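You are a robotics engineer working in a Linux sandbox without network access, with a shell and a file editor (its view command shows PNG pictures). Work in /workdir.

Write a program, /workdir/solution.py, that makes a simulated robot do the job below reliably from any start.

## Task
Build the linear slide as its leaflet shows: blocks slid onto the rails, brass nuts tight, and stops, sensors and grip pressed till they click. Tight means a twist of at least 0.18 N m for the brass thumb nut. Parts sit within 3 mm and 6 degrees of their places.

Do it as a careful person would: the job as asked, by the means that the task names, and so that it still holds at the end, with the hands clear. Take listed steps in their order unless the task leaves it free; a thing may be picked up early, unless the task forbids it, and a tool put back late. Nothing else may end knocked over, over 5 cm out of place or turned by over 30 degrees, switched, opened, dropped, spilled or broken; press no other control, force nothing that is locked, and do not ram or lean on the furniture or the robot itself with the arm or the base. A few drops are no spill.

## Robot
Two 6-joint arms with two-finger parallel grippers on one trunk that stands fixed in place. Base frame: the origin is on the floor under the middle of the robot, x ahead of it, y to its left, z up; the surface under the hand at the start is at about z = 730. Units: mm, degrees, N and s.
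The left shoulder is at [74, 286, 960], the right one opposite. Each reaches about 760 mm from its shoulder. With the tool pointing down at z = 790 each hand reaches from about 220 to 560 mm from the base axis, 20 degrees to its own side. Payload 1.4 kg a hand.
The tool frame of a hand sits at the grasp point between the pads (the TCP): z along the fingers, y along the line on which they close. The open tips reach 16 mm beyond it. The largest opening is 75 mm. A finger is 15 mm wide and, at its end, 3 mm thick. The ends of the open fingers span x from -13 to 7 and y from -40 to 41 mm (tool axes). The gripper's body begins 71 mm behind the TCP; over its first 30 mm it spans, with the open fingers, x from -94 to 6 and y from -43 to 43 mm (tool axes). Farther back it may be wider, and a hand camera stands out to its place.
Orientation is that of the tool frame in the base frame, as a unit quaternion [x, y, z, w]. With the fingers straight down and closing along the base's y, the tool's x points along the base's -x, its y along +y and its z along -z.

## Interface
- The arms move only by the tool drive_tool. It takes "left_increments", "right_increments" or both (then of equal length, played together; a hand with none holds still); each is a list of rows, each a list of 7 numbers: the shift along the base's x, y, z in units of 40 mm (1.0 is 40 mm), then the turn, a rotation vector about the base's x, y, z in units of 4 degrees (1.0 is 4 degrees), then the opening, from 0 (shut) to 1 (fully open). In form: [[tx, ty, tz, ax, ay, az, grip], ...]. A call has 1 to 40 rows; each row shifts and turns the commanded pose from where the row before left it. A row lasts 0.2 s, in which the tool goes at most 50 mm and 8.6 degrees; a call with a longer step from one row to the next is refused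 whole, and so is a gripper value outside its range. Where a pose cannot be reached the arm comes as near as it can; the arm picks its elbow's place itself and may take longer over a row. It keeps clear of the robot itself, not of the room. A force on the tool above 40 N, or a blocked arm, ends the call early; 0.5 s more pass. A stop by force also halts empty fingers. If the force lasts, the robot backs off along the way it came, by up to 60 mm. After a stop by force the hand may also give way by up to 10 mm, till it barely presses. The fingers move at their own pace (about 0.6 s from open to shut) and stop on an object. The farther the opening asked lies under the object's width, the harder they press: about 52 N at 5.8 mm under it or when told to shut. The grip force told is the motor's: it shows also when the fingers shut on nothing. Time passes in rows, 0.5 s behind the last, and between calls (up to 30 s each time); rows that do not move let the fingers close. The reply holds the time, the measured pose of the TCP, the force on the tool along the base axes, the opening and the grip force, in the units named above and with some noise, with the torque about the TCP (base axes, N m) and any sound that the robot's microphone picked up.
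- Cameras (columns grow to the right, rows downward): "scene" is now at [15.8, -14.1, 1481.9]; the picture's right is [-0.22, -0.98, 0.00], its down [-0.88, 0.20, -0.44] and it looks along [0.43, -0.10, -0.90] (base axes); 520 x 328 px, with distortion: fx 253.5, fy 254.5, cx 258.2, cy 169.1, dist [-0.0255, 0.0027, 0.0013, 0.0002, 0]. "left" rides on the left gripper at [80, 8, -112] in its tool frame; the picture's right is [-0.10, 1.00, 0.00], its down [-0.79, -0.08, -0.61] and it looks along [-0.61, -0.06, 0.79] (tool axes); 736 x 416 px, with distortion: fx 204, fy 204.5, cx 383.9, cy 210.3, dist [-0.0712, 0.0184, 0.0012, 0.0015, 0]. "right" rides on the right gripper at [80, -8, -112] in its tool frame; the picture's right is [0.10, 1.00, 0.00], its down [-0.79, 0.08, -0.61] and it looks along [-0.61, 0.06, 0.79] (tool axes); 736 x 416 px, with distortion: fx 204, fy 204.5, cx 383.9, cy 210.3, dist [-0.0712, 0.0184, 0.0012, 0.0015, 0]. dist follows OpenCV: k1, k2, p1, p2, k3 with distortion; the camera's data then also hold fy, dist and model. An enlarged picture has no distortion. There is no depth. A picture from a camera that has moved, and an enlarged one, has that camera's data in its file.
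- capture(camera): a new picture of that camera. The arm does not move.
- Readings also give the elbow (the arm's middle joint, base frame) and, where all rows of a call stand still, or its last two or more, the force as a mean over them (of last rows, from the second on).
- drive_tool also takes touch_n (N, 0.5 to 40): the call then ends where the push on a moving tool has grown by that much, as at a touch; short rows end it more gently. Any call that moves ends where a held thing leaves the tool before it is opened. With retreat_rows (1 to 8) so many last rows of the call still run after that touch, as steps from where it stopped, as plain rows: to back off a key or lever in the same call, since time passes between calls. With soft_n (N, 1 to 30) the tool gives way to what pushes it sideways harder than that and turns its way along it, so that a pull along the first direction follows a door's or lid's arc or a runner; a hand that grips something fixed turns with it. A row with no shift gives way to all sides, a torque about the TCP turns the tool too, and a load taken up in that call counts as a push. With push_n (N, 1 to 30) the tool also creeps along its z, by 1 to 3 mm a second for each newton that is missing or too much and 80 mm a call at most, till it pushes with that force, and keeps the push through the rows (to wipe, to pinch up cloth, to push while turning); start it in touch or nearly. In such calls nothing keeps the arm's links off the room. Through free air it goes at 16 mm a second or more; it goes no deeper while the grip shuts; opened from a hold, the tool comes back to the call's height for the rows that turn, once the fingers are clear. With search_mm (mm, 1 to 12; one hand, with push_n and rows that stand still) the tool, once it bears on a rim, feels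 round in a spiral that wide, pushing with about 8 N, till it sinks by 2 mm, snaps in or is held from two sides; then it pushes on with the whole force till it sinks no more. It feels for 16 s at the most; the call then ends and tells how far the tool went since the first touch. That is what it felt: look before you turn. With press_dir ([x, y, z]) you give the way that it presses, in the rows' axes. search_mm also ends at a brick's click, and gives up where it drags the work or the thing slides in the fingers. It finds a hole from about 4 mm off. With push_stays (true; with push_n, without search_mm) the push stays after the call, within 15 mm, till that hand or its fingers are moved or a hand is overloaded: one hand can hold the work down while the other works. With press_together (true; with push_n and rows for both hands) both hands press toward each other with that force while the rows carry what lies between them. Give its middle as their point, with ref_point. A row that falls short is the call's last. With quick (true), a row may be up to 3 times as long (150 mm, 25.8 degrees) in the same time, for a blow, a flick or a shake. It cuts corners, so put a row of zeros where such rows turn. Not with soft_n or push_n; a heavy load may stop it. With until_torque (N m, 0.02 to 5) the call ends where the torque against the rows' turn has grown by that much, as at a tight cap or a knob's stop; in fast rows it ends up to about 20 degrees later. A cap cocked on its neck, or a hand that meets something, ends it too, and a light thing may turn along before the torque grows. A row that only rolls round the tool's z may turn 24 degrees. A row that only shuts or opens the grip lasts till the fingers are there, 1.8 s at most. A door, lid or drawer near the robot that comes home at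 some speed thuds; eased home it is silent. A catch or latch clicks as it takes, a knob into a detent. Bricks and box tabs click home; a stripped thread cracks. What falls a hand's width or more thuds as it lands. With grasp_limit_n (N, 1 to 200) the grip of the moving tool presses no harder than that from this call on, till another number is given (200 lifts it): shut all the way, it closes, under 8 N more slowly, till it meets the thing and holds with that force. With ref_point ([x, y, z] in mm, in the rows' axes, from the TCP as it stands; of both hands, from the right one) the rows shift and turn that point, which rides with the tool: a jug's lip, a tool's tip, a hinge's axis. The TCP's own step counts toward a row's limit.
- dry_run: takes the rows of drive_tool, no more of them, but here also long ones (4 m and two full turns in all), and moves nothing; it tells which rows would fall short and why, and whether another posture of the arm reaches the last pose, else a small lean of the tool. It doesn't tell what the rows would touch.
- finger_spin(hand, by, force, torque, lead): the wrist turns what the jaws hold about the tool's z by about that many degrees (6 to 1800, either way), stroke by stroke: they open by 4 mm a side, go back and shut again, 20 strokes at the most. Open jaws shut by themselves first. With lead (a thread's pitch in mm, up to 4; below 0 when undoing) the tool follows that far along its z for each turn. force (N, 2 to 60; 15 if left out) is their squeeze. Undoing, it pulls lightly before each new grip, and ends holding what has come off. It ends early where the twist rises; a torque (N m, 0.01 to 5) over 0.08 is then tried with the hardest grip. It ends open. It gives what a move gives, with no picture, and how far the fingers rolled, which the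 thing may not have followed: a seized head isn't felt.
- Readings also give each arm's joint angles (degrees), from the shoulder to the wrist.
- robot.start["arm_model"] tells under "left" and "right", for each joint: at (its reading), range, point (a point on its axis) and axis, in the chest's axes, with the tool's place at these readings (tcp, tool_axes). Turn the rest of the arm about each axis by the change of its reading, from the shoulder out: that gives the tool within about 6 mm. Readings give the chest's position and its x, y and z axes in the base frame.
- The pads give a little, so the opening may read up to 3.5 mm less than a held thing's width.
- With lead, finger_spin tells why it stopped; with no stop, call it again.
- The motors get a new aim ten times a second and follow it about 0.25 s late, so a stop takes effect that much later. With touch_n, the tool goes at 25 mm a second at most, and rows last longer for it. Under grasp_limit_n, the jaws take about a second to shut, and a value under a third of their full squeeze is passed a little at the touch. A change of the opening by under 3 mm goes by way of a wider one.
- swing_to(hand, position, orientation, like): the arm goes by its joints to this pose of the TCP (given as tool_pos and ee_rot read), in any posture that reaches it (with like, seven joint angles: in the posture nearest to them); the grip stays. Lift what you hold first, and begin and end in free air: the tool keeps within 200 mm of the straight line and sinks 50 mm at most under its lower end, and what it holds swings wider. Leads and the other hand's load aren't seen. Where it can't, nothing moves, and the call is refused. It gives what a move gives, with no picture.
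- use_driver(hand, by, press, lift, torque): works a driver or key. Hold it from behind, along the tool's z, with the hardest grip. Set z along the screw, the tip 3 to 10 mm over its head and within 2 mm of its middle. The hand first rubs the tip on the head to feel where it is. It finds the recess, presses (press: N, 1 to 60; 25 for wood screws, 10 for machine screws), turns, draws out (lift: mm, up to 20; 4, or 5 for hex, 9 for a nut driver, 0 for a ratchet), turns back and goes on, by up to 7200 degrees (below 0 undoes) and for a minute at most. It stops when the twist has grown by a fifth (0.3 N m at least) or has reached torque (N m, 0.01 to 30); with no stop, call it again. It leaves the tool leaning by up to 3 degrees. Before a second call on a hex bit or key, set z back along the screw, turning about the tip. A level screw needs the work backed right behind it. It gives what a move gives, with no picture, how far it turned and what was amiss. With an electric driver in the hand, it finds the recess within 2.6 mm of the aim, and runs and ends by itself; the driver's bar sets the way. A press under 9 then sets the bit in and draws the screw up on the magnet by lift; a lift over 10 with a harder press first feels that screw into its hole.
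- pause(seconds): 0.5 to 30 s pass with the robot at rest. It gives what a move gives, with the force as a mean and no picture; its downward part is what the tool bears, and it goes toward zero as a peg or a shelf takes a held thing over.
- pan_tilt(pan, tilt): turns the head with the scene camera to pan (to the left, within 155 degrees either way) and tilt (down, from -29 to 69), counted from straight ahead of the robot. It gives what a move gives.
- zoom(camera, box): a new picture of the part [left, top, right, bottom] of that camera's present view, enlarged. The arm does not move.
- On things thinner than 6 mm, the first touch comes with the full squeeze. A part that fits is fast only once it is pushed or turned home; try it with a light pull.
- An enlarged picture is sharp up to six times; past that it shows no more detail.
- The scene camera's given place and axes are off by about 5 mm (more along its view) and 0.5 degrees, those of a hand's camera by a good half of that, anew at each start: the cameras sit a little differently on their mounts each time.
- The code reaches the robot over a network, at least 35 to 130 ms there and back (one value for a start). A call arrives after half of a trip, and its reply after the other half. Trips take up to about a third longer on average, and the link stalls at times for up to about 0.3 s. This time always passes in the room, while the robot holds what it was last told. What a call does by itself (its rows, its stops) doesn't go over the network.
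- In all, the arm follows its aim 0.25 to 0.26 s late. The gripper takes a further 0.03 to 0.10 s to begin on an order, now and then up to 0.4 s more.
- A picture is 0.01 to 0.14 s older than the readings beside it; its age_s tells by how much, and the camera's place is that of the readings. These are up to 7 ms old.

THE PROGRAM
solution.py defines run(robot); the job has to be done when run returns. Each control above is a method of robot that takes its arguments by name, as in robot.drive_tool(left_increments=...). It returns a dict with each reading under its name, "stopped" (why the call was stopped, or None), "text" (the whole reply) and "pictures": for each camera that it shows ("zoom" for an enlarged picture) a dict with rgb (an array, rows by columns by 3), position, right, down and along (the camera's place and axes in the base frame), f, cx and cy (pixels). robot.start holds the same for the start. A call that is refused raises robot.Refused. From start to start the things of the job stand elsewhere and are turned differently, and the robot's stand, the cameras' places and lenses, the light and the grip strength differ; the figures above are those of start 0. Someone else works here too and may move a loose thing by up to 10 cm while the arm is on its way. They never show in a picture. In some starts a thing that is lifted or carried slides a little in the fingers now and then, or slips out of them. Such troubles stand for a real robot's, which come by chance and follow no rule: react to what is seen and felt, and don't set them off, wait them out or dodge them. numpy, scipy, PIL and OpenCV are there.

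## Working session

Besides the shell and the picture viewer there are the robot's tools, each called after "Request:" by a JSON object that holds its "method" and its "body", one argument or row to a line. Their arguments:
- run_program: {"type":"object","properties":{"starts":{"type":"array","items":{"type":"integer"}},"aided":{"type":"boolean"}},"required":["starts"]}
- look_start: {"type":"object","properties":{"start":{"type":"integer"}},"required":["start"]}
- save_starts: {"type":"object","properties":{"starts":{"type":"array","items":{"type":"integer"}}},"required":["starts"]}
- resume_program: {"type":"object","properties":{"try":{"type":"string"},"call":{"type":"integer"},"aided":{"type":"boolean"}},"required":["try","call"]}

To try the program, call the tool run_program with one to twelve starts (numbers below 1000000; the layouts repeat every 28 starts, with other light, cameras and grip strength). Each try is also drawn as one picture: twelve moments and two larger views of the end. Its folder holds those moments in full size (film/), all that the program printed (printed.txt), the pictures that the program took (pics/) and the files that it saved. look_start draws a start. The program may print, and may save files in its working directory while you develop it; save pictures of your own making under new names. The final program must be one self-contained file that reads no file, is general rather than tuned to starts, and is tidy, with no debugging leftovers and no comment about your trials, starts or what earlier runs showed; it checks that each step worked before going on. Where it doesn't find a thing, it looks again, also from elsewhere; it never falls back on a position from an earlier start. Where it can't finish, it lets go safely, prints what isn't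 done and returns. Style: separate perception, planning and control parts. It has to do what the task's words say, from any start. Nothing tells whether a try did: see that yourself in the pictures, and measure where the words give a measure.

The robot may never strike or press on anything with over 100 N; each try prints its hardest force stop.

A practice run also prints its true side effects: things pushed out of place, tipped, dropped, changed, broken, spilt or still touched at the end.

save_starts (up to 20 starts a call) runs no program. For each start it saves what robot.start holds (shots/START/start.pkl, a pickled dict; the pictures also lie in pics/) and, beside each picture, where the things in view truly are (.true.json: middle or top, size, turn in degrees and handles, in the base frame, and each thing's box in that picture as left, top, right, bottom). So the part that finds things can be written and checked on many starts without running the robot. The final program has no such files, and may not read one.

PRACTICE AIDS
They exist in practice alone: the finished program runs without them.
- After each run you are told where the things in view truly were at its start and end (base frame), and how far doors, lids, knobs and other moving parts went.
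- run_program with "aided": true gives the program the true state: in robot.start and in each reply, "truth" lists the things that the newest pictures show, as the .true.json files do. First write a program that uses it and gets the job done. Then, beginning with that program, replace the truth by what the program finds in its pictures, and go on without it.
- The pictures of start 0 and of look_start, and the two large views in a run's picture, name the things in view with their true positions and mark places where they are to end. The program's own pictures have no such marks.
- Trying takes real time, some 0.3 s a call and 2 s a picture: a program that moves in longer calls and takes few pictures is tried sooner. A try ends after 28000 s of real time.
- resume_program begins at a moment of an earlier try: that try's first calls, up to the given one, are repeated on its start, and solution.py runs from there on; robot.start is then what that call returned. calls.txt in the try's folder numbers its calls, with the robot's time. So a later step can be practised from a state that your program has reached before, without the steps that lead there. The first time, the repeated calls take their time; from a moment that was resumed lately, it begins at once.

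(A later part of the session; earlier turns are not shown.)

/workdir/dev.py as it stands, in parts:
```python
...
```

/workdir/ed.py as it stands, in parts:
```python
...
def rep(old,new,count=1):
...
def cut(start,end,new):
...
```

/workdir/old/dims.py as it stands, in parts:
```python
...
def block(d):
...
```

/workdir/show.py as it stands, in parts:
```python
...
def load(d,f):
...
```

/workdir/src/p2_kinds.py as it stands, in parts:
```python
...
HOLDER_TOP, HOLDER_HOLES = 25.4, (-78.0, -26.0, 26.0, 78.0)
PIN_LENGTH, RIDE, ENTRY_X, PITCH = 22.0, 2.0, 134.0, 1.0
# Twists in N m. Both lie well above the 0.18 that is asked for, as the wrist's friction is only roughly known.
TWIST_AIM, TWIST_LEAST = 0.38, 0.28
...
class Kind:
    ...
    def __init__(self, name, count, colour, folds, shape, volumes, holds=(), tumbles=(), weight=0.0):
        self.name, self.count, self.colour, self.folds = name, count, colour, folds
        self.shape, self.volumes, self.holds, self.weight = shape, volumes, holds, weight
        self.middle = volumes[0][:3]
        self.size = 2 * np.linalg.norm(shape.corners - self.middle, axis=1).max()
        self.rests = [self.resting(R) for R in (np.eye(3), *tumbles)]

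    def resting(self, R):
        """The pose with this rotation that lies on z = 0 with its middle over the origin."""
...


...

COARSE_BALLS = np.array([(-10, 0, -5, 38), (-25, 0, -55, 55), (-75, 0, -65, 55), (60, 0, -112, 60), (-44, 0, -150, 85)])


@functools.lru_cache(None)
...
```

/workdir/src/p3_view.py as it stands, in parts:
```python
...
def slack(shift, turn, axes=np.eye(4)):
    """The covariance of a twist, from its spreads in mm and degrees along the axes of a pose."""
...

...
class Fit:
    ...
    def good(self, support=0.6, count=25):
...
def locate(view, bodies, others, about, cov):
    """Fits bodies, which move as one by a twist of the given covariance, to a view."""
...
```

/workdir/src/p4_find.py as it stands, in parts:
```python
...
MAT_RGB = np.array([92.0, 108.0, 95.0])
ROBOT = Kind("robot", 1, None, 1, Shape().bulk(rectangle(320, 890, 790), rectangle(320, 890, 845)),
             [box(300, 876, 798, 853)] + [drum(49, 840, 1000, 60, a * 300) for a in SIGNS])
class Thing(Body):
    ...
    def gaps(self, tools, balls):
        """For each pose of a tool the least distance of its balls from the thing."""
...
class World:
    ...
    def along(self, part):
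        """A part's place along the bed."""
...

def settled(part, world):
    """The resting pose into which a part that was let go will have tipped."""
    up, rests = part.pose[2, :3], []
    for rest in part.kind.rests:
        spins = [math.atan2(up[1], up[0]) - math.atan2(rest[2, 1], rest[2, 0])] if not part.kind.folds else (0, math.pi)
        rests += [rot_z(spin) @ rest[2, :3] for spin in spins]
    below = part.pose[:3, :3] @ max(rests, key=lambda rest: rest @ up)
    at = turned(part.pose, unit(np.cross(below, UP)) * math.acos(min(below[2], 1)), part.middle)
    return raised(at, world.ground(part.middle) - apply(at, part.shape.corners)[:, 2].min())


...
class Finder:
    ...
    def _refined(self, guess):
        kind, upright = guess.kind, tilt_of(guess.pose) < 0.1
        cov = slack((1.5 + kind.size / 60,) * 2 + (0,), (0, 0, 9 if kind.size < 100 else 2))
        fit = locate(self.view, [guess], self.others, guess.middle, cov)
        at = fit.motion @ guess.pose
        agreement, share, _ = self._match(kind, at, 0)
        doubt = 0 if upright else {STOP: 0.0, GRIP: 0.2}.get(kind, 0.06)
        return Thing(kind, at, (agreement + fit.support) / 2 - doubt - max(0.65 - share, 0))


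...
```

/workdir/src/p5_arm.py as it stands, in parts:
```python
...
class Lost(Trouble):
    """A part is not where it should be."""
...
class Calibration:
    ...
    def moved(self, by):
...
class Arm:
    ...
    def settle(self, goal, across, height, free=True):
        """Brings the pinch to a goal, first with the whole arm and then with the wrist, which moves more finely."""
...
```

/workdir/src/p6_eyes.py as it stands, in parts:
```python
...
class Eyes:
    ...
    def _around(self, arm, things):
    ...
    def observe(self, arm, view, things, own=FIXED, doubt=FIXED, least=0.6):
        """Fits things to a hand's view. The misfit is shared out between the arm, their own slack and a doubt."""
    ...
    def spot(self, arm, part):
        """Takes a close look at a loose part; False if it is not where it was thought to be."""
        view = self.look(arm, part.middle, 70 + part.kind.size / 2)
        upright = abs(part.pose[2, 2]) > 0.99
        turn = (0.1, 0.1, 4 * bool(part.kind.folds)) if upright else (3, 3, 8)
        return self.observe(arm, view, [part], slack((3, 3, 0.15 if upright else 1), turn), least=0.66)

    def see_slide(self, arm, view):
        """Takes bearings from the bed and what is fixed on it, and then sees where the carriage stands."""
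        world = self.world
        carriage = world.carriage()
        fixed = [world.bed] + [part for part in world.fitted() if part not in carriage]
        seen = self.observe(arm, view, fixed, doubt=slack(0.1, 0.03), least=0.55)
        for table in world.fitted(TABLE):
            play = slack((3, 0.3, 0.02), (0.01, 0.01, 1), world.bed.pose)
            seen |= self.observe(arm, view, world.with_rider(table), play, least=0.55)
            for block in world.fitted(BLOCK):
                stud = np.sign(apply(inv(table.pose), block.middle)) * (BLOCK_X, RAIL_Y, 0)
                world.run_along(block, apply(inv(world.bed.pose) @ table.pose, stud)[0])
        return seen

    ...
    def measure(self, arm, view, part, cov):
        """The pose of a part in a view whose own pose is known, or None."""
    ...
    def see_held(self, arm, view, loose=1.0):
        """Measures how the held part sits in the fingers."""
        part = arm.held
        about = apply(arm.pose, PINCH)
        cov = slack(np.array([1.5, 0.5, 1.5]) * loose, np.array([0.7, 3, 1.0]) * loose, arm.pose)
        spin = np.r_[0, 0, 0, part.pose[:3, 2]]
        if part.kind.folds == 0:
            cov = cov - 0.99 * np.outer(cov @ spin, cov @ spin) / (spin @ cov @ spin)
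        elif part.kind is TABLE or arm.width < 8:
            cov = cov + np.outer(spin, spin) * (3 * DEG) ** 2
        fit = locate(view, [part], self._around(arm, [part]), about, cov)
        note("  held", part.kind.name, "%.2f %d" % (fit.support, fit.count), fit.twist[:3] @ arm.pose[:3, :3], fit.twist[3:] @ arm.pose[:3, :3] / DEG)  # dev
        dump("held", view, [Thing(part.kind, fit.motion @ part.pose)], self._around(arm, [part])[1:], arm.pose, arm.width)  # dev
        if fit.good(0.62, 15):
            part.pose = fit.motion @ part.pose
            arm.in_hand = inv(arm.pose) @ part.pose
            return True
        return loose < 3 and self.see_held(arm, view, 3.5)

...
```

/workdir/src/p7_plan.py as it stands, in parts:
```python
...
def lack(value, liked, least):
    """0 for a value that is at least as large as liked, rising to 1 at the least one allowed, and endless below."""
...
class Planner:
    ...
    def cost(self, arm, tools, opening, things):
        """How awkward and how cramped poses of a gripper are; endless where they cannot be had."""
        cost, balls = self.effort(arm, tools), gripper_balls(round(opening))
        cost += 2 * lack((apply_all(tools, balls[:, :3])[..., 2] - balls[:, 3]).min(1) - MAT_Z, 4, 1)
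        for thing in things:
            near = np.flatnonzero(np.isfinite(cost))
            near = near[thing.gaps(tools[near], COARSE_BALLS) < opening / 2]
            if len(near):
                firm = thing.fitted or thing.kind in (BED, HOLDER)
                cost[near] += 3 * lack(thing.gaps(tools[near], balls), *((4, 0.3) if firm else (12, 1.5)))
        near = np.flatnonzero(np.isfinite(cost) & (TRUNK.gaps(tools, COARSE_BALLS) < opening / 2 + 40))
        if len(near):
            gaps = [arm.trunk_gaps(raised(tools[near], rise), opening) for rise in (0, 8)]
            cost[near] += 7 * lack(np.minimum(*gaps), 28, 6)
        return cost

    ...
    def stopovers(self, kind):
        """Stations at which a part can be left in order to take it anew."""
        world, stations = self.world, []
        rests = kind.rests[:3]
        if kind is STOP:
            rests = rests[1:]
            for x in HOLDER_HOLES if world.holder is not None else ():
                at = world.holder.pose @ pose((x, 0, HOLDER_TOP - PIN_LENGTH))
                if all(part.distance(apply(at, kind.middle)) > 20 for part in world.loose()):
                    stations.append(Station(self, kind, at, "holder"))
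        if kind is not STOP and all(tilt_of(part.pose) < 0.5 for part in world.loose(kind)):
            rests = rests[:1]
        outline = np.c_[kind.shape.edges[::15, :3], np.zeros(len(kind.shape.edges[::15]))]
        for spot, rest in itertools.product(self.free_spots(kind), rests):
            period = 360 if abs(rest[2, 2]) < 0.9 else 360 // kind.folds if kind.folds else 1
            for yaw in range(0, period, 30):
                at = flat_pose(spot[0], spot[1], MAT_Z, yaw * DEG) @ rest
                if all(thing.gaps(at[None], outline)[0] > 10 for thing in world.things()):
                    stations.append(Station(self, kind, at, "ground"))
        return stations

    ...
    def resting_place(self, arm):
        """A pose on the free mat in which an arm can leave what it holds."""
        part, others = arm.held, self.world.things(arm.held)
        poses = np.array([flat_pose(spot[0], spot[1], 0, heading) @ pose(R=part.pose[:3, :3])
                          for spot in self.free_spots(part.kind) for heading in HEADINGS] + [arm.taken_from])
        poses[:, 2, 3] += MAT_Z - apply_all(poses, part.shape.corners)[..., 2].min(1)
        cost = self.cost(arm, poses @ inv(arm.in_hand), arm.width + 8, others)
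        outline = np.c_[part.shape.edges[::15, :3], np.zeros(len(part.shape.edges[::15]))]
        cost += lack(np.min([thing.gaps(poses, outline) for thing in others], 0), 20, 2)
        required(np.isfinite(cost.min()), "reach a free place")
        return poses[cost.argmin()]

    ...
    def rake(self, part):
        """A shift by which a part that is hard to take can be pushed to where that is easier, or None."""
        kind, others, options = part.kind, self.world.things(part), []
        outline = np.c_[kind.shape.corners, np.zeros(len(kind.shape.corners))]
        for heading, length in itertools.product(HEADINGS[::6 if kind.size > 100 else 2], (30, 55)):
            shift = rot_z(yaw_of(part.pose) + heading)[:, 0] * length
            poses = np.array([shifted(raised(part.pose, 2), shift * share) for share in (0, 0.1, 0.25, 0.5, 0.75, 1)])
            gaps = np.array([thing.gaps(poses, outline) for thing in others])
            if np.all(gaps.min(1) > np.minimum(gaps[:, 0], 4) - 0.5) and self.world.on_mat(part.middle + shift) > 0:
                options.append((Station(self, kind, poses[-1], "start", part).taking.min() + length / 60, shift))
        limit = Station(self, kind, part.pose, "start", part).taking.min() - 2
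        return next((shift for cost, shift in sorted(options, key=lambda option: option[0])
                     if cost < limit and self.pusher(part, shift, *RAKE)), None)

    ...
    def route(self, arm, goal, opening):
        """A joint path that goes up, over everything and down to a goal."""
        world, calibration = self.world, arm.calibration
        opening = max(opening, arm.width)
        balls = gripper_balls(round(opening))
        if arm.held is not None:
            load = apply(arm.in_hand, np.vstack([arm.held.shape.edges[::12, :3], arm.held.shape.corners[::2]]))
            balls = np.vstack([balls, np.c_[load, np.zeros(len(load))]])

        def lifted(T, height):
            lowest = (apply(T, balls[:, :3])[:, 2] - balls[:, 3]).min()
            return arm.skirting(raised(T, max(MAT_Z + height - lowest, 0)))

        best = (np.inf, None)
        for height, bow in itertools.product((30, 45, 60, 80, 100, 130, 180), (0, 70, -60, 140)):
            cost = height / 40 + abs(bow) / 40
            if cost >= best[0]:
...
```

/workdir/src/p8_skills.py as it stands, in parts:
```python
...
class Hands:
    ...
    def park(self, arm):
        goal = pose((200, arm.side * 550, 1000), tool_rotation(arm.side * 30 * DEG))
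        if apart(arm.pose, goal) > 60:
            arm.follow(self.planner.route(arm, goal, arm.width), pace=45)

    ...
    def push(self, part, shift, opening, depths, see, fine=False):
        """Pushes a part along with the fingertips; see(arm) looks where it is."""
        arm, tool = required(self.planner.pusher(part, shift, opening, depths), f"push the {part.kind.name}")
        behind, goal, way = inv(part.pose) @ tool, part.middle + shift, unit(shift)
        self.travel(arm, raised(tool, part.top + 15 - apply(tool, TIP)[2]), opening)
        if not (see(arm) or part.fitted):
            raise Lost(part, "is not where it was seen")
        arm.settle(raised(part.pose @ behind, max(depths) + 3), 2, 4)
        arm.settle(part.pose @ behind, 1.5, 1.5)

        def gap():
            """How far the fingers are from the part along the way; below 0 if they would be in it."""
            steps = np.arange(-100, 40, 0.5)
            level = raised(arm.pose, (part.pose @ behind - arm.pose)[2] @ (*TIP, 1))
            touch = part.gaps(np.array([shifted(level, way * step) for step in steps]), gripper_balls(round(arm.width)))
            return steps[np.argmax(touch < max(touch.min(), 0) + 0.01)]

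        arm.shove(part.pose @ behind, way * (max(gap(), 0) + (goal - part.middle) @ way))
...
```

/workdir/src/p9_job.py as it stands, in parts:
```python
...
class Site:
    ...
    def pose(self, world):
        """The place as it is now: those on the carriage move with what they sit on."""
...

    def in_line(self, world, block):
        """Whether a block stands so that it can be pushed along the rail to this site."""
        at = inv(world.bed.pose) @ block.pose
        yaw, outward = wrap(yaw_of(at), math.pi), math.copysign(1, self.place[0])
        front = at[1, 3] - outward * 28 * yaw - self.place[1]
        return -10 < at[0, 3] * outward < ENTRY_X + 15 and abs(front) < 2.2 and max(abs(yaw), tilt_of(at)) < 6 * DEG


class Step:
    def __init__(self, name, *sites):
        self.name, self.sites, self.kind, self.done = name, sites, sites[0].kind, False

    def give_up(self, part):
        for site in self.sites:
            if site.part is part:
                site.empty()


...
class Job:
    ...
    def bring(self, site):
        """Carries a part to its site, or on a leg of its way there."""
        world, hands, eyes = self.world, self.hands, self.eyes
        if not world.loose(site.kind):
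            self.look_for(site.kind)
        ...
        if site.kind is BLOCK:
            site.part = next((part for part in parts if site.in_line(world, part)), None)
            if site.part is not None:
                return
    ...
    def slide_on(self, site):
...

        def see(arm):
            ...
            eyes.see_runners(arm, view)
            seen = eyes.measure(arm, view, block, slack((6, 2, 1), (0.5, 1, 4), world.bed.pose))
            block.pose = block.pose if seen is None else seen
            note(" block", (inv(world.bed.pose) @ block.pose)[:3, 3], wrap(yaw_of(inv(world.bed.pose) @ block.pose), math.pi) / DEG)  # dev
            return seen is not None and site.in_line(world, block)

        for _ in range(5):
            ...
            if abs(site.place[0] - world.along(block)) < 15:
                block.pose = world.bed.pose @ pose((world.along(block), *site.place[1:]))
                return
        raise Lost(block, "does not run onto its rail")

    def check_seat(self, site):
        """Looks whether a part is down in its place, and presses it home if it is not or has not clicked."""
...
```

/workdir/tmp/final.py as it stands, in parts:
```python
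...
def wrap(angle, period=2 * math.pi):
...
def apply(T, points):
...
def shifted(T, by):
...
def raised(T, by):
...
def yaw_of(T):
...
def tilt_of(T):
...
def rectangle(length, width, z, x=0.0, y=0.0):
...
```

```bash
cd /workdir; export OMP_NUM_THREADS=1; cat > tmp/e33.py <<'EOF'
from ed import *
rep('rectangle(320, 890, 790), rectangle(320, 890, 845)','rectangle(312, 890, 792), rectangle(312, 890, 858)')
rep('''            cost[near] += 7 * lack(np.minimum(*gaps), 28, 6)
''','''            cost[near] += 7 * lack(np.minimum(*gaps), 28, 6) + 3 * lack(TRUNK.gaps(tools[near], SIGHT_BALLS), 12, 3)
''')
rep('''(-44, 0, -150, 85)])
''','''(-44, 0, -150, 85)])
SIGHT_BALLS = np.linspace((80, 0, -112, 0), (*PINCH, 18), 12)
''')
rep('''def settled(part, world):''','''def locate_part(view, part, others, about, cov):
    """As locate. A long part fits fairly well anywhere along itself, so other places along it are tried too."""
    best = locate(view, [part], others, about, cov)
    for x in (36, -36, 12, -12, 24, -24, 48, -48, 60, -60) if part.kind in (RAIL, BAR) else ():
        if 0.4 < best.support < 0.92:
            shift = pose(part.pose[:3, 0] * x)
            fit = locate(view, [part.moved(shift)], others, about, cov)
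            fit.motion = fit.motion @ shift
            best = fit if fit.good(best.support + 0.04) else best
    return best


def settled(part, world):''')
rep('fit = locate(self.view, [guess], self.others, guess.middle, cov)','fit = locate_part(self.view, guess, self.others, guess.middle, cov)')
rep('fit = locate(view, [part], self._around(arm, [part]), about, cov)','fit = locate_part(view, part, self._around(arm, [part]), about, cov)')
rep('arm.width), pace=45)','arm.width), pace=45, free=False)')
cut('    def in_line(self, world, block):','class Step:','''    def in_line(self, world, block, reach):
        """Whether a block stands, within a reach of the bed's middle, so that it can be pushed to this site."""
        at = inv(world.bed.pose) @ block.pose
        yaw, outward = wrap(yaw_of(at), math.pi), math.copysign(1, self.place[0])
        x, aside = at[0, 3] * outward, abs(at[1, 3] - outward * 28 * yaw - self.place[1])
        return -10 < x < reach and aside < (4.5 if x < NOSE_X else 2.2) and max(abs(yaw), tilt_of(at)) < 6 * DEG


''')
rep('PIN_LENGTH, RIDE, ENTRY_X, PITCH = 22.0, 2.0, 134.0, 1.0\n','PIN_LENGTH, RIDE, PITCH = 22.0, 2.0, 1.0\n# Where along the bed a block is set down, and where the nose of its rail has entered it.\nENTRY_X, NOSE_X = 134.0, 128.0\n')
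rep('if site.in_line(world, part)), None)','if site.in_line(world, part, NOSE_X)), None)')
rep('site.in_line(world, block)\n','site.in_line(world, block, ENTRY_X + 15)\n')
rep('''            seen = eyes.measure(arm, view, block, slack((6, 2, 1), (0.5, 1, 4), world.bed.pose))
''','''            ride = np.interp(abs(world.along(block)), (NOSE_X - 35, NOSE_X + 3), (RIDE, 0))
            block.pose = raised(block.pose, MAT_Z + BED_TOP + ride - block.pose[2, 3])
            seen = eyes.measure(arm, view, block, slack((6, 2, 0.2), (0.5, 1, 4), world.bed.pose))
''')
rep('''                block.pose = world.bed.pose @ pose((world.along(block), *site.place[1:]))
                return
''','''                block.pose = world.bed.pose @ pose((world.along(block), *site.place[1:]))
                return
            if abs(world.along(block)) > NOSE_X:
                break
''')
rep('''        if not (see(arm) or part.fitted):
            raise Lost(part, "is not where it was seen")
        arm.settle(raised(part.pose @ behind, max(depths) + 3), 2, 4)
        arm.settle(part.pose @ behind, 1.5, 1.5)
''','''        for height, across, level in ((max(depths) + 3, 2, 4), (0, 1.5, 1.5)):
            if not (see(arm) or part.fitted):
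                raise Lost(part, "is not where it was seen")
            arm.settle(raised(part.pose @ behind, height), across, level)
''')
rep('''        for heading, length in itertools.product(HEADINGS[::6 if kind.size > 100 else 2], (30, 55)):
''','''        headings, lengths = (HEADINGS[::6], (35, 55, 100, 150)) if kind.size > 100 else (HEADINGS[::2], (30, 55))
        for heading, length in itertools.product(headings, lengths):
''')
rep('''            poses = np.array([shifted(raised(part.pose, 2), shift * share) for share in (0, 0.1, 0.25, 0.5, 0.75, 1)])
''','''            poses = np.array([shifted(raised(part.pose, 2), shift * share) for share in np.linspace(0, 1, 12)])
''')
rep('np.minimum(gaps[:, 0], 4) - 0.5)','np.minimum(gaps[:, 0], 4) - 2)')
rep('''        outline = np.c_[kind.shape.corners, np.zeros(len(kind.shape.corners))]
''','')
rep('''        outline = np.c_[kind.shape.edges[::15, :3], np.zeros(len(kind.shape.edges[::15]))]
''','')
rep('''        outline = np.c_[part.shape.edges[::15, :3], np.zeros(len(part.shape.edges[::15]))]
''','')
rep('thing.gaps(at[None], outline)','thing.gaps(at[None], kind.balls)')
rep('np.array([thing.gaps(poses, outline)','np.array([thing.gaps(poses, kind.balls)')
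rep('np.min([thing.gaps(poses, outline)','np.min([thing.gaps(poses, part.kind.balls)')
rep('''            load = apply(arm.in_hand, np.vstack([arm.held.shape.edges[::12, :3], arm.held.shape.corners[::2]]))
            balls = np.vstack([balls, np.c_[load, np.zeros(len(load))]])
''','''            load = arm.held.kind.balls
            balls = np.vstack([balls, np.c_[apply(arm.in_hand, load[:, :3]), load[:, 3]]])
''')
rep('''        self.rests = [self.resting(R)''','''        self.balls = np.pad(np.vstack([shape.edges[::12, :3], shape.corners[::2]]), ((0, 0), (0, 1)))
        self.rests = [self.resting(R)''')
cut('''        upright = abs(part.pose[2, 2]) > 0.99
        turn =''','    def see_slide','''        if tilt_of(inv(settled(part, self.world)) @ part.pose) < 1.5 * DEG and abs(part.pose[2, 2]) > 0.99:
            if self.observe(arm, view, [part], slack((3, 3, 0.15), (0.1, 0.1, 4 * bool(part.kind.folds))), least=0.7):
                return True
        return self.observe(arm, view, [part], slack((3, 3, 1.5), (3, 3, 8)), least=0.66)

''')
EOF
PYTHONPATH=. python tmp/e33.py; timeout 550 python c4.py 0 1 | cut -c1-900; sed -n '/^def slack/,/^def /p' src/*.py
```

```text
0 rai:r1/15 rai:RAKErail(202,23,736|88,0|1.00)[34.97 -1.49  0.  ]<l z[-0.42  0.02 -0.91] y[0.04 1.   0.  ] g18>r1/15 blo:r2/30[l-0/5] blo:r1/10[r-0/5] blo:r1/15[l-0/5] blo:r4/-25[r-0/5] sto:l0/10 sto:r0/10 sto:r4/-20 sto:RAKEstop(210,-242,741|26,90|1.00)[54.84 -4.14  0.  ]<r z[-0.29  0.11 -0.95] y[-0.95  0.07  0.3 ] g15>rG11/0r5/55['r-0/5', 'l-0/5', 'l-0/5', 'r-0/5'] tab:l0/10 nut:r1/10[l195/10] nut:r7/5[r195/5] nut:rG9/-20l1/10[r180/10] nut:rG11/-20r1/10[r195/10] gri:l0/10[11111111] blu:l1/15 yel:lG16/-30r1/15 sca:l3/10 11.4
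1 rai:r5/15 rai:RAKErail(182,204,736|87,0|1.00)[54.93 -2.83  0.  ]<l z[-0.72 -0.05 -0.69] y[ 0.7  -0.04 -0.72] g12>r1/15 blo:r3/40[l-0/5] blo:r1/10[r-0/5] blo:r2/25[l-0/5] blo:r4/-25[r-0/5] sto:r1/25 sto:r0/10 sto:r0/15 sto:r5/-25['l-0/5', 'r-0/5', 'l-0/5', 'r-0/5'] tab:l0/10 nut:l1/10[l195/5] nut:r1/10[l195/10] nut:r1/10[l195/10] nut:rG9/-25l1/10[r180/10] gri:lG14/45r5/65[11111111] blu:l1/15 yel:l4/15 sca:l3/-0 7.5
def slack(shift, turn, axes=np.eye(4)):
    """The covariance of a twist, from its spreads in mm and degrees along the axes of a pose."""
    spread = np.r_[np.broadcast_to(shift, 3), np.broadcast_to(turn, 3) * DEG]
    root = np.kron(np.eye(2), axes[:3, :3]) * np.maximum(spread, [1e-3] * 3 + [1e-5] * 3)
    return root @ root.T


FIXED = slack(0.03, 0.01)


def motion_about(point, twist):
```

```bash
cd /workdir; rm tmp/fast
```

```text
(no output)
```

Request:
{"method": "run_program", "body": {
  "starts": [10,4,5,6]
}}

```text
start 10: the program ran to its end; ended at 3944 s after 2303 calls; force stops 1, the hardest at 40 N; side effects: none; picture: runs/024_start10/film.png
truly, at the start (base frame, mm): slide bed middle [405.0, 28.0, 742.0], turned -90.0 degrees; slide rail middle [277.0, 4.0, 737.0], turned -96.0 degrees; slide rail middle [215.0, 52.0, 737.0], turned -101.0 degrees; runner block middle [635.0, -312.0, 751.0], turned 41.0 degrees; runner block middle [247.0, -258.0, 751.0], turned 112.0 degrees; runner block middle [398.0, -236.0, 751.0], turned -92.0 degrees; runner block middle [265.0, -181.0, 751.0], turned 1.0 degrees; slide table middle [316.0, 350.0, 748.0], turned 61.0 degrees; white scale bar middle [307.0, 234.0, 737.0], turned 8.0 degrees; brass thumb nut middle [532.0, -184.0, 737.0], turned -72.0 degrees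; red end stop middle [479.0, -243.0, 749.0], turned 177.0 degrees; brass thumb nut middle [193.0, -91.0, 737.0], turned 56.0 degrees; red end stop middle [549.0, -106.0, 749.0], turned -65.0 degrees; brass thumb nut middle [528.0, -295.0, 737.0], turned 157.0 degrees; red end stop middle [422.0, -339.0, 749.0], turned 178.0 degrees; brass thumb nut middle [463.0, -173.0, 737.0], turned 131.0 degrees
truly, at the end (base frame, mm): slide bed middle [405.0, 27.0, 742.0], turned -90.0 degrees; slide rail middle [442.0, 27.0, 751.0], turned -90.0 degrees; slide rail middle [370.0, 27.0, 751.0], turned -90.0 degrees; runner block middle [441.0, 53.0, 767.0], turned 90.0 degrees; runner block middle [370.0, -7.0, 767.0], turned 90.0 degrees; runner block middle [442.0, -5.0, 767.0], turned -90.0 degrees; runner block middle [369.0, 49.0, 767.0], turned 90.0 degrees; slide table middle [406.0, 22.0, 786.0], turned 92.0 degrees; white scale bar middle [307.0, 234.0, 737.0], turned 8.0 degrees; brass thumb nut middle [441.0, 53.0, 783.0], turned -10.0 degrees; red end stop middle [369.0, -59.0, 755.0], turned -139.0 degrees; brass thumb nut middle [370.0, -7.0, 783.0], turned -31.0 degrees; red end stop middle [441.0, 113.0, 755.0], turned -61.0 degrees; brass thumb nut middle [369.0, 49.0, 783.0], turned -96.0 degrees; red end stop middle [369.0, 113.0, 755.0], turned -134.0 degrees; brass thumb nut middle [442.0, -5.0, 783.0], turned -138.0 degrees
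Stopped: found no way to bring the yellow sensor to its place
Not done: sensors, scale bar
calls 2303 sim 3944 real 5035

start 4: the program ran to its end; ended at 2077 s after 1245 calls; force stops 0; side effects: none; picture: runs/024_start4/film.png
truly, at the start (base frame, mm): slide bed middle [455.0, 128.0, 742.0], turned -90.0 degrees; slide rail middle [311.0, 114.0, 737.0], turned -86.0 degrees; slide rail middle [270.0, 67.0, 737.0], turned -88.0 degrees; runner block middle [582.0, -94.0, 751.0], turned -89.0 degrees; runner block middle [546.0, -195.0, 751.0], turned -78.0 degrees; runner block middle [486.0, -100.0, 751.0], turned -158.0 degrees; runner block middle [476.0, -214.0, 751.0], turned -93.0 degrees; slide table middle [504.0, 375.0, 748.0], turned -7.0 degrees; white scale bar middle [330.0, 433.0, 737.0], turned 118.0 degrees; brass thumb nut middle [309.0, -141.0, 737.0], turned -179.0 degrees; red end stop middle [584.0, 35.0, 749.0], turned -87.0 degrees; brass thumb nut middle [328.0, -48.0, 737.0], turned -115.0 degrees; red end stop middle [358.0, -202.0, 753.0], turned 156.0 degrees; brass thumb nut middle [280.0, -70.0, 737.0], turned 96.0 degrees; red end stop middle [695.0, -201.0, 749.0], turned 65.0 degrees; brass thumb nut middle [279.0, -191.0, 737.0], turned -23.0 degrees
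truly, at the end (base frame, mm): slide bed middle [455.0, 128.0, 742.0], turned -90.0 degrees; slide rail middle [419.0, 128.0, 751.0], turned -90.0 degrees; slide rail middle [491.0, 128.0, 751.0], turned -90.0 degrees; runner block middle [419.0, 157.0, 767.0], turned -91.0 degrees; runner block middle [419.0, 101.0, 767.0], turned -91.0 degrees; runner block middle [491.0, 158.0, 767.0], turned -91.0 degrees; runner block middle [491.0, 101.0, 767.0], turned -91.0 degrees; slide table middle [456.0, 129.0, 786.0], turned -90.0 degrees; white scale bar middle [382.0, 128.0, 751.0], turned -90.0 degrees; brass thumb nut middle [419.0, 157.0, 783.0], turned -71.0 degrees; red end stop middle [419.0, 214.0, 755.0], turned -117.0 degrees; brass thumb nut middle [491.0, 101.0, 783.0], turned -54.0 degrees; red end stop middle [491.0, 42.0, 755.0], turned -174.0 degrees; brass thumb nut middle [491.0, 158.0, 783.0], turned 173.0 degrees; red end stop middle [419.0, 42.0, 755.0], turned 49.0 degrees; brass thumb nut middle [419.0, 101.0, 783.0], turned 70.0 degrees
The slide is built.
calls 1245 sim 2077 real 1841

start 5: the program ran to its end; ended at 2187 s after 1351 calls; force stops 0; side effects: none; picture: runs/024_start5/film.png
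truly, at the start (base frame, mm): slide bed middle [405.0, 28.0, 742.0], turned -90.0 degrees; slide rail middle [257.0, 1.0, 737.0], turned 88.0 degrees; slide rail middle [217.0, 36.0, 737.0], turned -91.0 degrees; runner block middle [498.0, -191.0, 751.0], turned -78.0 degrees; runner block middle [589.0, -285.0, 751.0], turned 59.0 degrees; runner block middle [409.0, -255.0, 751.0], turned 102.0 degrees; runner block middle [410.0, -341.0, 751.0], turned -78.0 degrees; slide table middle [261.0, 273.0, 748.0], turned 80.0 degrees; white scale bar middle [330.0, 429.0, 737.0], turned -9.0 degrees; brass thumb nut middle [185.0, -129.0, 737.0], turned 138.0 degrees; red end stop middle [484.0, -370.0, 749.0], turned 12.0 degrees; brass thumb nut middle [224.0, -237.0, 737.0], turned 10.0 degrees; red end stop middle [259.0, -163.0, 749.0], turned -177.0 degrees; brass thumb nut middle [194.0, -322.0, 737.0], turned -39.0 degrees; red end stop middle [173.0, -7.0, 749.0], turned 114.0 degrees; brass thumb nut middle [246.0, -305.0, 737.0], turned -118.0 degrees
truly, at the end (base frame, mm): slide bed middle [405.0, 28.0, 742.0], turned -90.0 degrees; slide rail middle [441.0, 28.0, 751.0], turned 90.0 degrees; slide rail middle [369.0, 28.0, 751.0], turned -90.0 degrees; runner block middle [369.0, 1.0, 767.0], turned -91.0 degrees; runner block middle [441.0, 58.0, 767.0], turned 89.0 degrees; runner block middle [369.0, 58.0, 767.0], turned -91.0 degrees; runner block middle [441.0, 0.0, 767.0], turned 90.0 degrees; slide table middle [406.0, 29.0, 786.0], turned 90.0 degrees; white scale bar middle [333.0, 28.0, 751.0], turned -90.0 degrees; brass thumb nut middle [369.0, 58.0, 783.0], turned -70.0 degrees; red end stop middle [441.0, -58.0, 755.0], turned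 57.0 degrees; brass thumb nut middle [441.0, 0.0, 783.0], turned 10.0 degrees; red end stop middle [441.0, 114.0, 755.0], turned -133.0 degrees; brass thumb nut middle [369.0, 1.0, 783.0], turned 115.0 degrees; red end stop middle [369.0, 114.0, 755.0], turned -81.0 degrees; brass thumb nut middle [441.0, 58.0, 783.0], turned -144.0 degrees
The slide is built.
calls 1351 sim 2187 real 2090

start 6: the program ran to its end; ended at 2306 s after 1547 calls; force stops 0; side effects: none; picture: runs/024_start6/film.png
truly, at the start (base frame, mm): slide bed middle [555.0, 78.0, 742.0], turned -90.0 degrees; slide rail middle [430.0, 133.0, 737.0], turned -85.0 degrees; slide rail middle [341.0, 188.0, 737.0], turned 82.0 degrees; runner block middle [560.0, -227.0, 751.0], turned 77.0 degrees; runner block middle [631.0, -262.0, 751.0], turned 63.0 degrees; runner block middle [427.0, -267.0, 751.0], turned -87.0 degrees; runner block middle [406.0, -116.0, 751.0], turned -129.0 degrees; slide table middle [648.0, 365.0, 748.0], turned 83.0 degrees; white scale bar middle [520.0, 371.0, 737.0], turned 104.0 degrees; brass thumb nut middle [379.0, 14.0, 737.0], turned -66.0 degrees; red end stop middle [626.0, -161.0, 749.0], turned 53.0 degrees; brass thumb nut middle [325.0, 44.0, 737.0], turned -160.0 degrees; red end stop middle [339.0, -307.0, 749.0], turned -5.0 degrees; brass thumb nut middle [430.0, -17.0, 737.0], turned 179.0 degrees; red end stop middle [725.0, -165.0, 749.0], turned 14.0 degrees; brass thumb nut middle [341.0, -181.0, 737.0], turned -60.0 degrees
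truly, at the end (base frame, mm): slide bed middle [555.0, 78.0, 742.0], turned -90.0 degrees; slide rail middle [591.0, 78.0, 751.0], turned -90.0 degrees; slide rail middle [519.0, 78.0, 751.0], turned 90.0 degrees; runner block middle [519.0, 109.0, 767.0], turned -90.0 degrees; runner block middle [591.0, 48.0, 767.0], turned 90.0 degrees; runner block middle [519.0, 50.0, 767.0], turned -90.0 degrees; runner block middle [591.0, 104.0, 767.0], turned -90.0 degrees; slide table middle [555.0, 78.0, 786.0], turned 88.0 degrees; white scale bar middle [483.0, 77.0, 751.0], turned -90.0 degrees; brass thumb nut middle [519.0, 109.0, 783.0], turned -1.0 degrees; red end stop middle [591.0, -8.0, 755.0], turned 69.0 degrees; brass thumb nut middle [591.0, 48.0, 783.0], turned -138.0 degrees; red end stop middle [519.0, 164.0, 755.0], turned 10.0 degrees; brass thumb nut middle [519.0, 50.0, 783.0], turned -142.0 degrees; red end stop middle [519.0, -8.0, 755.0], turned 59.0 degrees; brass thumb nut middle [591.0, 104.0, 783.0], turned -15.0 degrees
The slide is built.
calls 1547 sim 2306 real 2140
```

```bash
cd /workdir; for s in 10 4 5 6; do echo == $s; ./L 024_start$s 0 3000 'TROUBLE|STOPPED|RAKE|refused|False \[.*\]$' | grep -v pressed | cut -c1-110; done; cat > N <<'EOF'
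#!/bin/bash
# N run : nut summary
./L $1 0 9000 'strokes|gap|turned|square|SITE (nut|grip|blue|yel)' | awk '{k=$3; if(k=="strokes"){printf "\n%s S %s %.0f/%.0f:",$1,substr($4,1,1),$5,$7} else if(k=="gap"){printf " g%s",$4} else if(k=="turned"){printf " %s:%s",$4,substr($6,2)} else if(k=="square"){s=$4 $5 $6 $7; split(s,a,/[][,]/); if(p!="square")printf "\n%s sq",$1; printf " (%s %s)",a[2],a[5]} else {printf "\n%s %s",$1,$4}; p=k}' | sed 's/np.float64//g'; echo
EOF
chmod +x N; ./N 024_start4
```

```text
== 10
62 77 TROUBLE the rail slipped out of the fingers
64 78 STOPPED stopped in row 1 (right hand): the held thing left the tool; the commanded pose is now the measu
298 375 STOPPED stopped in row 5 (right hand): the force on the tool passed its limit at 40 N (the readings ar
298 375 TROUBLE stopped in row 5 (right hand): the force on the tool passed its limit at 40 N (the readings ar
495 606 TROUBLE the stop does not go in
609 736 TROUBLE the stop does not go in
727 869 TROUBLE the stop does not go in
950 1148 TROUBLE the nut is not where it was seen
1315 1990 TROUBLE the nut slipped out of the fingers
1842 2652 RAKE yellow(167,197,742|118,0|0.86) [29.14 46.64 0.]
1862 2711 RAKE yellow(168,197,742|117,0|0.86) [29.82 46.22 0.]
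1882 2768 RAKE yellow(169,198,742|117,0|0.86) [29.92 46.15 0.]
1902 2825 RAKE yellow(168,198,742|117,0|0.86) [29.83 46.21 0.]
1922 2881 RAKE yellow(168,198,742|117,0|0.86) [29.77 46.25 0.]
1942 2937 RAKE yellow(167,198,742|116,0|0.86) [30.41 45.83 0.]
1945 2970 STOPPED stopped in row 5 (left hand): the arm was blocked (forearm on something outside); the comman
1964 2993 RAKE yellow(168,198,742|116,0|0.86) [30.47 45.79 0.]
1984 3048 RAKE yellow(167,200,742|115,0|0.86) [31.59 45.02 0.]
2004 3102 RAKE yellow(165,202,742|112,0|0.86) [33.65 43.51 0.]
2024 3157 RAKE yellow(165,202,742|112,0|0.86) [33.59 43.55 0.]
2044 3212 RAKE yellow(163,205,742|106,0|0.86) [15.27 -52.84 0.]
2060 3261 TROUBLE the yellow sensor did not go where it was pushed
2062 3263 RAKE yellow(159,155,742|79,0|0.92) [17.97 -51.98 0.]
2082 3316 RAKE yellow(160,139,742|66,0|0.92) [22.19 50.32 0.]
2099 3366 RAKE yellow(161,141,742|66,0|0.92) [22.7 50.1 0.]
2116 3414 RAKE yellow(161,142,742|66,0|0.92) [22.5 50.19 0.]
2134 3463 RAKE yellow(161,143,742|66,0|0.92) [22.18 50.33 0.]
2151 3513 RAKE yellow(162,154,742|69,0|0.92) [19.37 51.48 0.]
2171 3565 RAKE yellow(162,162,742|72,0|0.92) [17.28 52.22 0.]
2191 3617 RAKE yellow(162,169,742|74,0|0.92) [13.05 -53.43 0.]
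2207 3666 TROUBLE the yellow sensor did not go where it was pushed
2209 3668 RAKE yellow(155,141,742|69,0|0.94) [19.99 51.24 0.]
2224 3716 STOPPED the left arm fell short [-3.4 3.73 0.43 0.7 -0.3 -0.1]
2224 3716 TROUBLE the left arm fell short
2225 3718 RAKE yellow(153,141,742|67,0|0.94) None
2237 3753 TROUBLE found no way to bring the yellow sensor to its place
2237 3753 RAKE yellow(153,141,742|67,0|0.94) None
2248 3785 TROUBLE found no way to bring the yellow sensor to its place
2248 3785 RAKE yellow(153,141,742|67,0|0.94) None
2259 3817 TROUBLE found no way to bring the yellow sensor to its place
2259 3817 RAKE yellow(153,141,742|67,0|0.94) None
2270 3848 TROUBLE found no way to bring the yellow sensor to its place
2270 3848 RAKE yellow(153,141,742|67,0|0.94) None
2281 3880 TROUBLE found no way to bring the yellow sensor to its place
2281 3880 RAKE yellow(153,141,742|67,0|0.94) None
2292 3912 TROUBLE found no way to bring the yellow sensor to its place
2292 3912 RAKE yellow(153,141,742|67,0|0.94) None
2303 3944 TROUBLE found no way to bring the yellow sensor to its place
== 4
509 673 TROUBLE the table is not where it was seen
523 689 TROUBLE the table slipped out of the fingers
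525 690 STOPPED stopped in row 2 (left hand): the held thing left the tool; the commanded pose is now the meas
1122 1914 TROUBLE the grip is not where it was seen
1219 2039 TROUBLE the scale bar slipped out of the fingers
== 5
160 216 TROUBLE the block is not where it was seen
382 512 TROUBLE the stop is not where it was seen
387 517 TROUBLE the stop is not where it was seen
597 931 STOPPED stopped in row 17 (left hand): the held thing left the tool; the commanded pose is now the mea
597 931 TROUBLE stopped in row 17 (left hand): the held thing left the tool; the commanded pose is now the mea
== 6
114 137 TROUBLE the block is not where it was seen
147 173 TROUBLE the block did not go where it was pushed
233 268 TROUBLE the block does not run onto its rail
1027 1642 TROUBLE the nut is not where it was seen

558 nut
587 S l 5/195: g5.92 g3.23 g1.21 g0.15 g0.34
655 nut
682 S l 10/195: g5.58 g3.23 g0.91 g0.05
752 nut
780 S l 10/195: g4.90 g2.71 g0.91 g-0.14
846 nut
877 S l 10/180: g5.19 g2.76 g1.10 g0.53 g-0.21
957 sq ((-1.0) (-1.7)) ((-1.1) (-1.8)) ((-1.1) (-1.8)) ((-1.1) (-1.8)) ((-1.1) (-1.8)) ((-1.2) (-1.8)) ((-1.2) (-1.8)) ((-1.1) (-1.8)) ((-1.1) (-1.7)) ((-1.1) (-1.7)) ((-1.1) (-1.6)) ((-1.1) (-1.6)) ((-1.0) (-1.5)) ((-1.0) (-1.5)) ((-1.0) (-1.4)) ((-0.9) (-1.3)) ((-1.0) (-1.4)) ((-1.0) (-1.4)) ((-0.9) (-1.4)) ((-1.0) (-1.4)) ((-0.9) (-1.4)) ((-0.9) (-1.4)) ((-0.9) (-1.4)) ((-0.9) (-1.4)) ((-0.9) (-1.3)) ((-0.8) (-1.3)) ((-0.8) (-1.3)) ((-0.8) (-1.3)) ((-0.7) (-1.2)) ((-0.7) (-1.2)) ((-0.6) (-1.1)) ((-0.6) (-1.0)) ((-0.7) (-1.2)) ((-0.6) (-1.1)) ((-0.6) (-1.0)) ((-0.6) (-1.1)) ((-0.6) (-1.1)) ((-0.6) (-1.1)) ((-0.6) (-1.1)) ((-0.6) (-1.1)) ((-0.6) (-1.0)) ((-0.5) (-1.0)) ((-0.5) (-1.0)) ((-0.5) (-1.0)) ((-0.5) (-0.9)) ((-0.4) (-0.9))
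1064 S l 5/195: g0.47 12:.38
1073 S l 10/195: g0.20 12:.08 24:.27 29:.34 34:.38
1084 S l 10/195: g0.11 12:.05 24:.04 36:.06 48:.05 60:.05 72:.02 84:.02 96:.04 108:.06 120:.15 125:.18 130:.26 135:.29 140:.36 145:.43
1106 S l 10/180: g0.31 12:.05 24:.07 36:.14 48:.26 53:.34 58:.47
1119 grip
1124 grip
1151 sq ((-0.7) (-0.9))
1151 blue
1178 yellow
```

```bash
cd /workdir; sed -i 's/if(p!="square")printf "\\n%s sq",$1; printf " (%s %s)",a\[2\],a\[5\]}/if(p!="square"){printf "\\n%s sq",$1;c=0}; if(c++%4==0)printf " %s:%s%s%s%s",$1,a[2],a[3],a[4],a[5]}/' N; for s in 5 6 10; do ./N 024_start$s | grep -v yellow; done
```

```text
491 nut
524 S l 5/195: g5.77 g3.37 g1.18 g0.49
598 S l 30/180: g0.01
602 nut
631 S r 20/165: g5.44 g2.94 g0.68 g0.04
695 nut
718 nut
752 S l 10/195: g4.56 g2.24 g0.90 g-0.06
809 nut
830 nut
854 S l 10/180: g4.82 g2.50 g0.84 g0.09
916 sq 916:(-3.2)(-2.4)(-2.4)(-3.2) 926:(-3.5)(-2.8)(-2.8)(-3.5) 934:(-3.2)(-2.7)(-2.7)(-3.2) 942:(-1.5)(-1.3)(-1.3)(-1.5) 953:(-1.3)(-1.1)(-1.1)(-1.3) 962:(-1.3)(-1.2)(-1.2)(-1.3) 970:(-1.3)(-1.2)(-1.2)(-1.3) 978:(-1.2)(-1.0)(-1.0)(-1.2) 989:(-1.1)(-1.0)(-1.0)(-1.1) 998:(-1.2)(-1.0)(-1.0)(-1.2) 1006:(-1.1)(-1.0)(-1.0)(-1.1) 1014:(-1.0)(-0.9)(-0.9)(-1.0)
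1018 S l 30/180: g-0.19 12:.25 17:.30 22:.34 27:.43
1029 S r 15/165: g0.34 12:0.01 24:0.02 36:.02 48:.02 60:.01 72:.01 84:.03 96:.04 108:.03 120:.04 132:.03 144:.05 156:.03 168:.06 g-0.26 12:.09 24:.12 36:.28 41:.37 46:.45
1066 S l 10/195: g0.39 12:.05 24:.09 36:.04 48:.07 60:.05 72:.06 84:.07 96:.02 108:.03 120:.07 132:.04 144:.06 156:.02 168:.00 180:.02 192:.03 g0.00 12:0.01 24:.05 36:.02 48:.07 60:.08 72:.17 77:.19 82:.25 87:.32 92:.43
1107 S l 10/180: g0.05 12:.02 24:.02 36:.05 48:.03 60:.05 72:.05 84:.04 96:.02 108:.02 120:.04 132:.03 144:.04 156:.00 168:.07 180:.04 g-0.35 12:.04 24:.04 36:.06 48:.17 53:.23 58:.30 63:.34 68:.43
1142 grip
1172 sq 1172:(-1.2)(-1.5)(-1.5)(-1.2) 1182:(-1.3)(-1.5)(-1.5)(-1.3) 1190:(-1.3)(-1.5)(-1.5)(-1.3) 1198:(-1.3)(-1.5)(-1.5)(-1.3) 1209:(-1.2)(-1.3)(-1.3)(-1.2) 1218:(-1.3)(-1.4)(-1.4)(-1.3) 1226:(-1.2)(-1.3)(-1.3)(-1.2) 1234:(-1.2)(-1.2)(-1.2)(-1.2) 1245:(-1.1)(-1.2)(-1.2)(-1.1) 1254:(-1.2)(-1.1)(-1.1)(-1.2) 1262:(-1.2)(-1.1)(-1.1)(-1.2) 1270:(-1.1)(-1.0)(-1.0)(-1.1)
1274 blue

652 nut
681 S l 40/105: g6.02 g4.45 g3.01 g1.72 g0.52 g0.09
784 nut
816 S l 50/105: g5.74 g4.32 g2.85 g1.51 g0.51 g-0.01
915 nut
945 S l 10/195: g5.99 g3.50 g1.02 g0.30 g0.34
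1024 nut
1029 nut
1061 S l 25/120: g5.17 g3.65 g2.16 g0.77 g0.34 g-0.05
1154 sq 1154:(6.1)(4.9)(4.9)(6.1) 1164:(6.1)(4.9)(4.9)(6.1) 1172:(4.7)(3.7)(3.7)(4.7) 1182:(-4.3)(-5.3)(-5.3)(-4.3) 1192:(-4.3)(-5.3)(-5.3)(-4.3) 1200:(-3.7)(-4.7)(-4.7)(-3.7) 1211:(7.5)(6.5)(6.5)(7.5) 1220:(7.1)(6.1)(6.1)(7.1) 1229:(-0.1)(-0.8)(-0.8)(-0.1)
1229 S l 40/105: g-0.05 12:.16 17:.20 22:.24 27:.31 32:.35 37:.39
1242 S l 45/105: g-0.06 12:.03 24:0.00 36:.03 48:.07 60:.12 72:.20 77:.22 82:.29 87:.31 92:.17
1261 S l 10/195: g0.46 12:.41
1270 S l 25/120: g-0.51 12:.09 24:.06 36:.23 41:.28 46:.33 51:.43
1287 grip
1316 sq 1316:(0.5)(-2.8)(-2.8)(0.5) 1327:(0.4)(-2.7)(-2.7)(0.4) 1335:(0.4)(-2.7)(-2.7)(0.4) 1343:(1.1)(-1.0)(-1.0)(1.1) 1354:(1.3)(-0.8)(-0.8)(1.3) 1364:(1.3)(-0.9)(-0.9)(1.3) 1372:(1.2)(-0.9)(-0.9)(1.2) 1380:(1.2)(-0.9)(-0.9)(1.2) 1392:(1.2)(-0.9)(-0.9)(1.2) 1403:(1.2)(-1.0)(-1.0)(1.2) 1411:(1.1)(-1.0)(-1.0)(1.1) 1419:(1.1)(-1.0)(-1.0)(1.1) 1431:(1.0)(-1.1)(-1.1)(1.0) 1439:(1.0)(-1.1)(-1.1)(1.0) 1447:(0.9)(-1.1)(-1.1)(0.9) 1457:(0.9)(-1.1)(-1.1)(0.9)
1457 blue

945 nut
952 nut
983 S l 10/180: g5.99 g3.86 g1.69 g0.97 g0.90
1068 nut
1100 S l 10/195: g5.15 g2.55 g1.12 g0.21 g0.25
1177 nut
1202 S l 10/195: g5.00 g2.77 g1.18 g0.36 g-0.01
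1275 nut
1298 nut
1329 nut
1364 S r 5/195: g5.52 g3.09 g1.38 g0.50 g0.52
1443 sq 1443:(-1.8)(-1.8)(-3.0)(-3.0) 1457:(-1.6)(-1.6)(-2.9)(-2.9) 1465:(-1.6)(-1.6)(-2.8)(-2.8) 1473:(-1.4)(-1.4)(-2.7)(-2.7) 1484:(-1.1)(-1.1)(-2.3)(-2.3) 1493:(-1.1)(-1.1)(-2.3)(-2.3) 1501:(-1.0)(-1.0)(-2.2)(-2.2) 1509:(-0.9)(-0.9)(-2.0)(-2.0) 1520:(-0.8)(-0.8)(-2.0)(-2.0) 1529:(-0.8)(-0.8)(-2.0)(-2.0) 1537:(-0.7)(-0.7)(-1.9)(-1.9) 1545:(-0.6)(-0.6)(-1.8)(-1.8) 1557:(-0.6)(-0.6)(-1.7)(-1.7) 1565:(-0.5)(-0.5)(-1.6)(-1.6) 1573:(-0.4)(-0.4)(-1.6)(-1.6) 1583:(-0.2)(-0.2)(-1.4)(-1.4)
1583 S l 10/180: g1.17 12:.41
1591 S l 10/195: g0.30 12:.04 24:.05 36:.01 48:.04 60:.04 72:.03 84:.02 96:.04 108:.03 120:.01 132:.04 144:.04 156:.07 168:.19 173:.25 178:.29 183:.35 188:.39
1618 S l 10/195: g0.31 12:.05 24:.16 29:.24 34:.35 39:.43
1630 S r 10/195: g0.56 12:.38
1641 grip
1672 sq 1672:(-0.7)(-0.7)(-1.9)(-1.9) 1684:(-0.8)(-0.8)(-2.0)(-2.0) 1692:(-0.8)(-0.8)(-2.0)(-2.0) 1700:(-0.7)(-0.7)(-1.9)(-1.9) 1711:(-0.6)(-0.6)(-1.8)(-1.8) 1721:(-0.7)(-0.7)(-1.8)(-1.8) 1729:(-0.6)(-0.6)(-1.8)(-1.8) 1737:(-0.5)(-0.5)(-1.7)(-1.7) 1749:(-0.5)(-0.5)(-1.6)(-1.6) 1758:(-0.5)(-0.5)(-1.6)(-1.6) 1766:(-0.4)(-0.4)(-1.6)(-1.6) 1774:(-0.4)(-0.4)(-1.5)(-1.5) 1786:(-0.4)(-0.4)(-1.5)(-1.5) 1794:(-0.3)(-0.3)(-1.5)(-1.5) 1802:(-0.3)(-0.3)(-1.4)(-1.4) 1812:(-0.1)(-0.1)(-1.3)(-1.3)
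1812 blue
```

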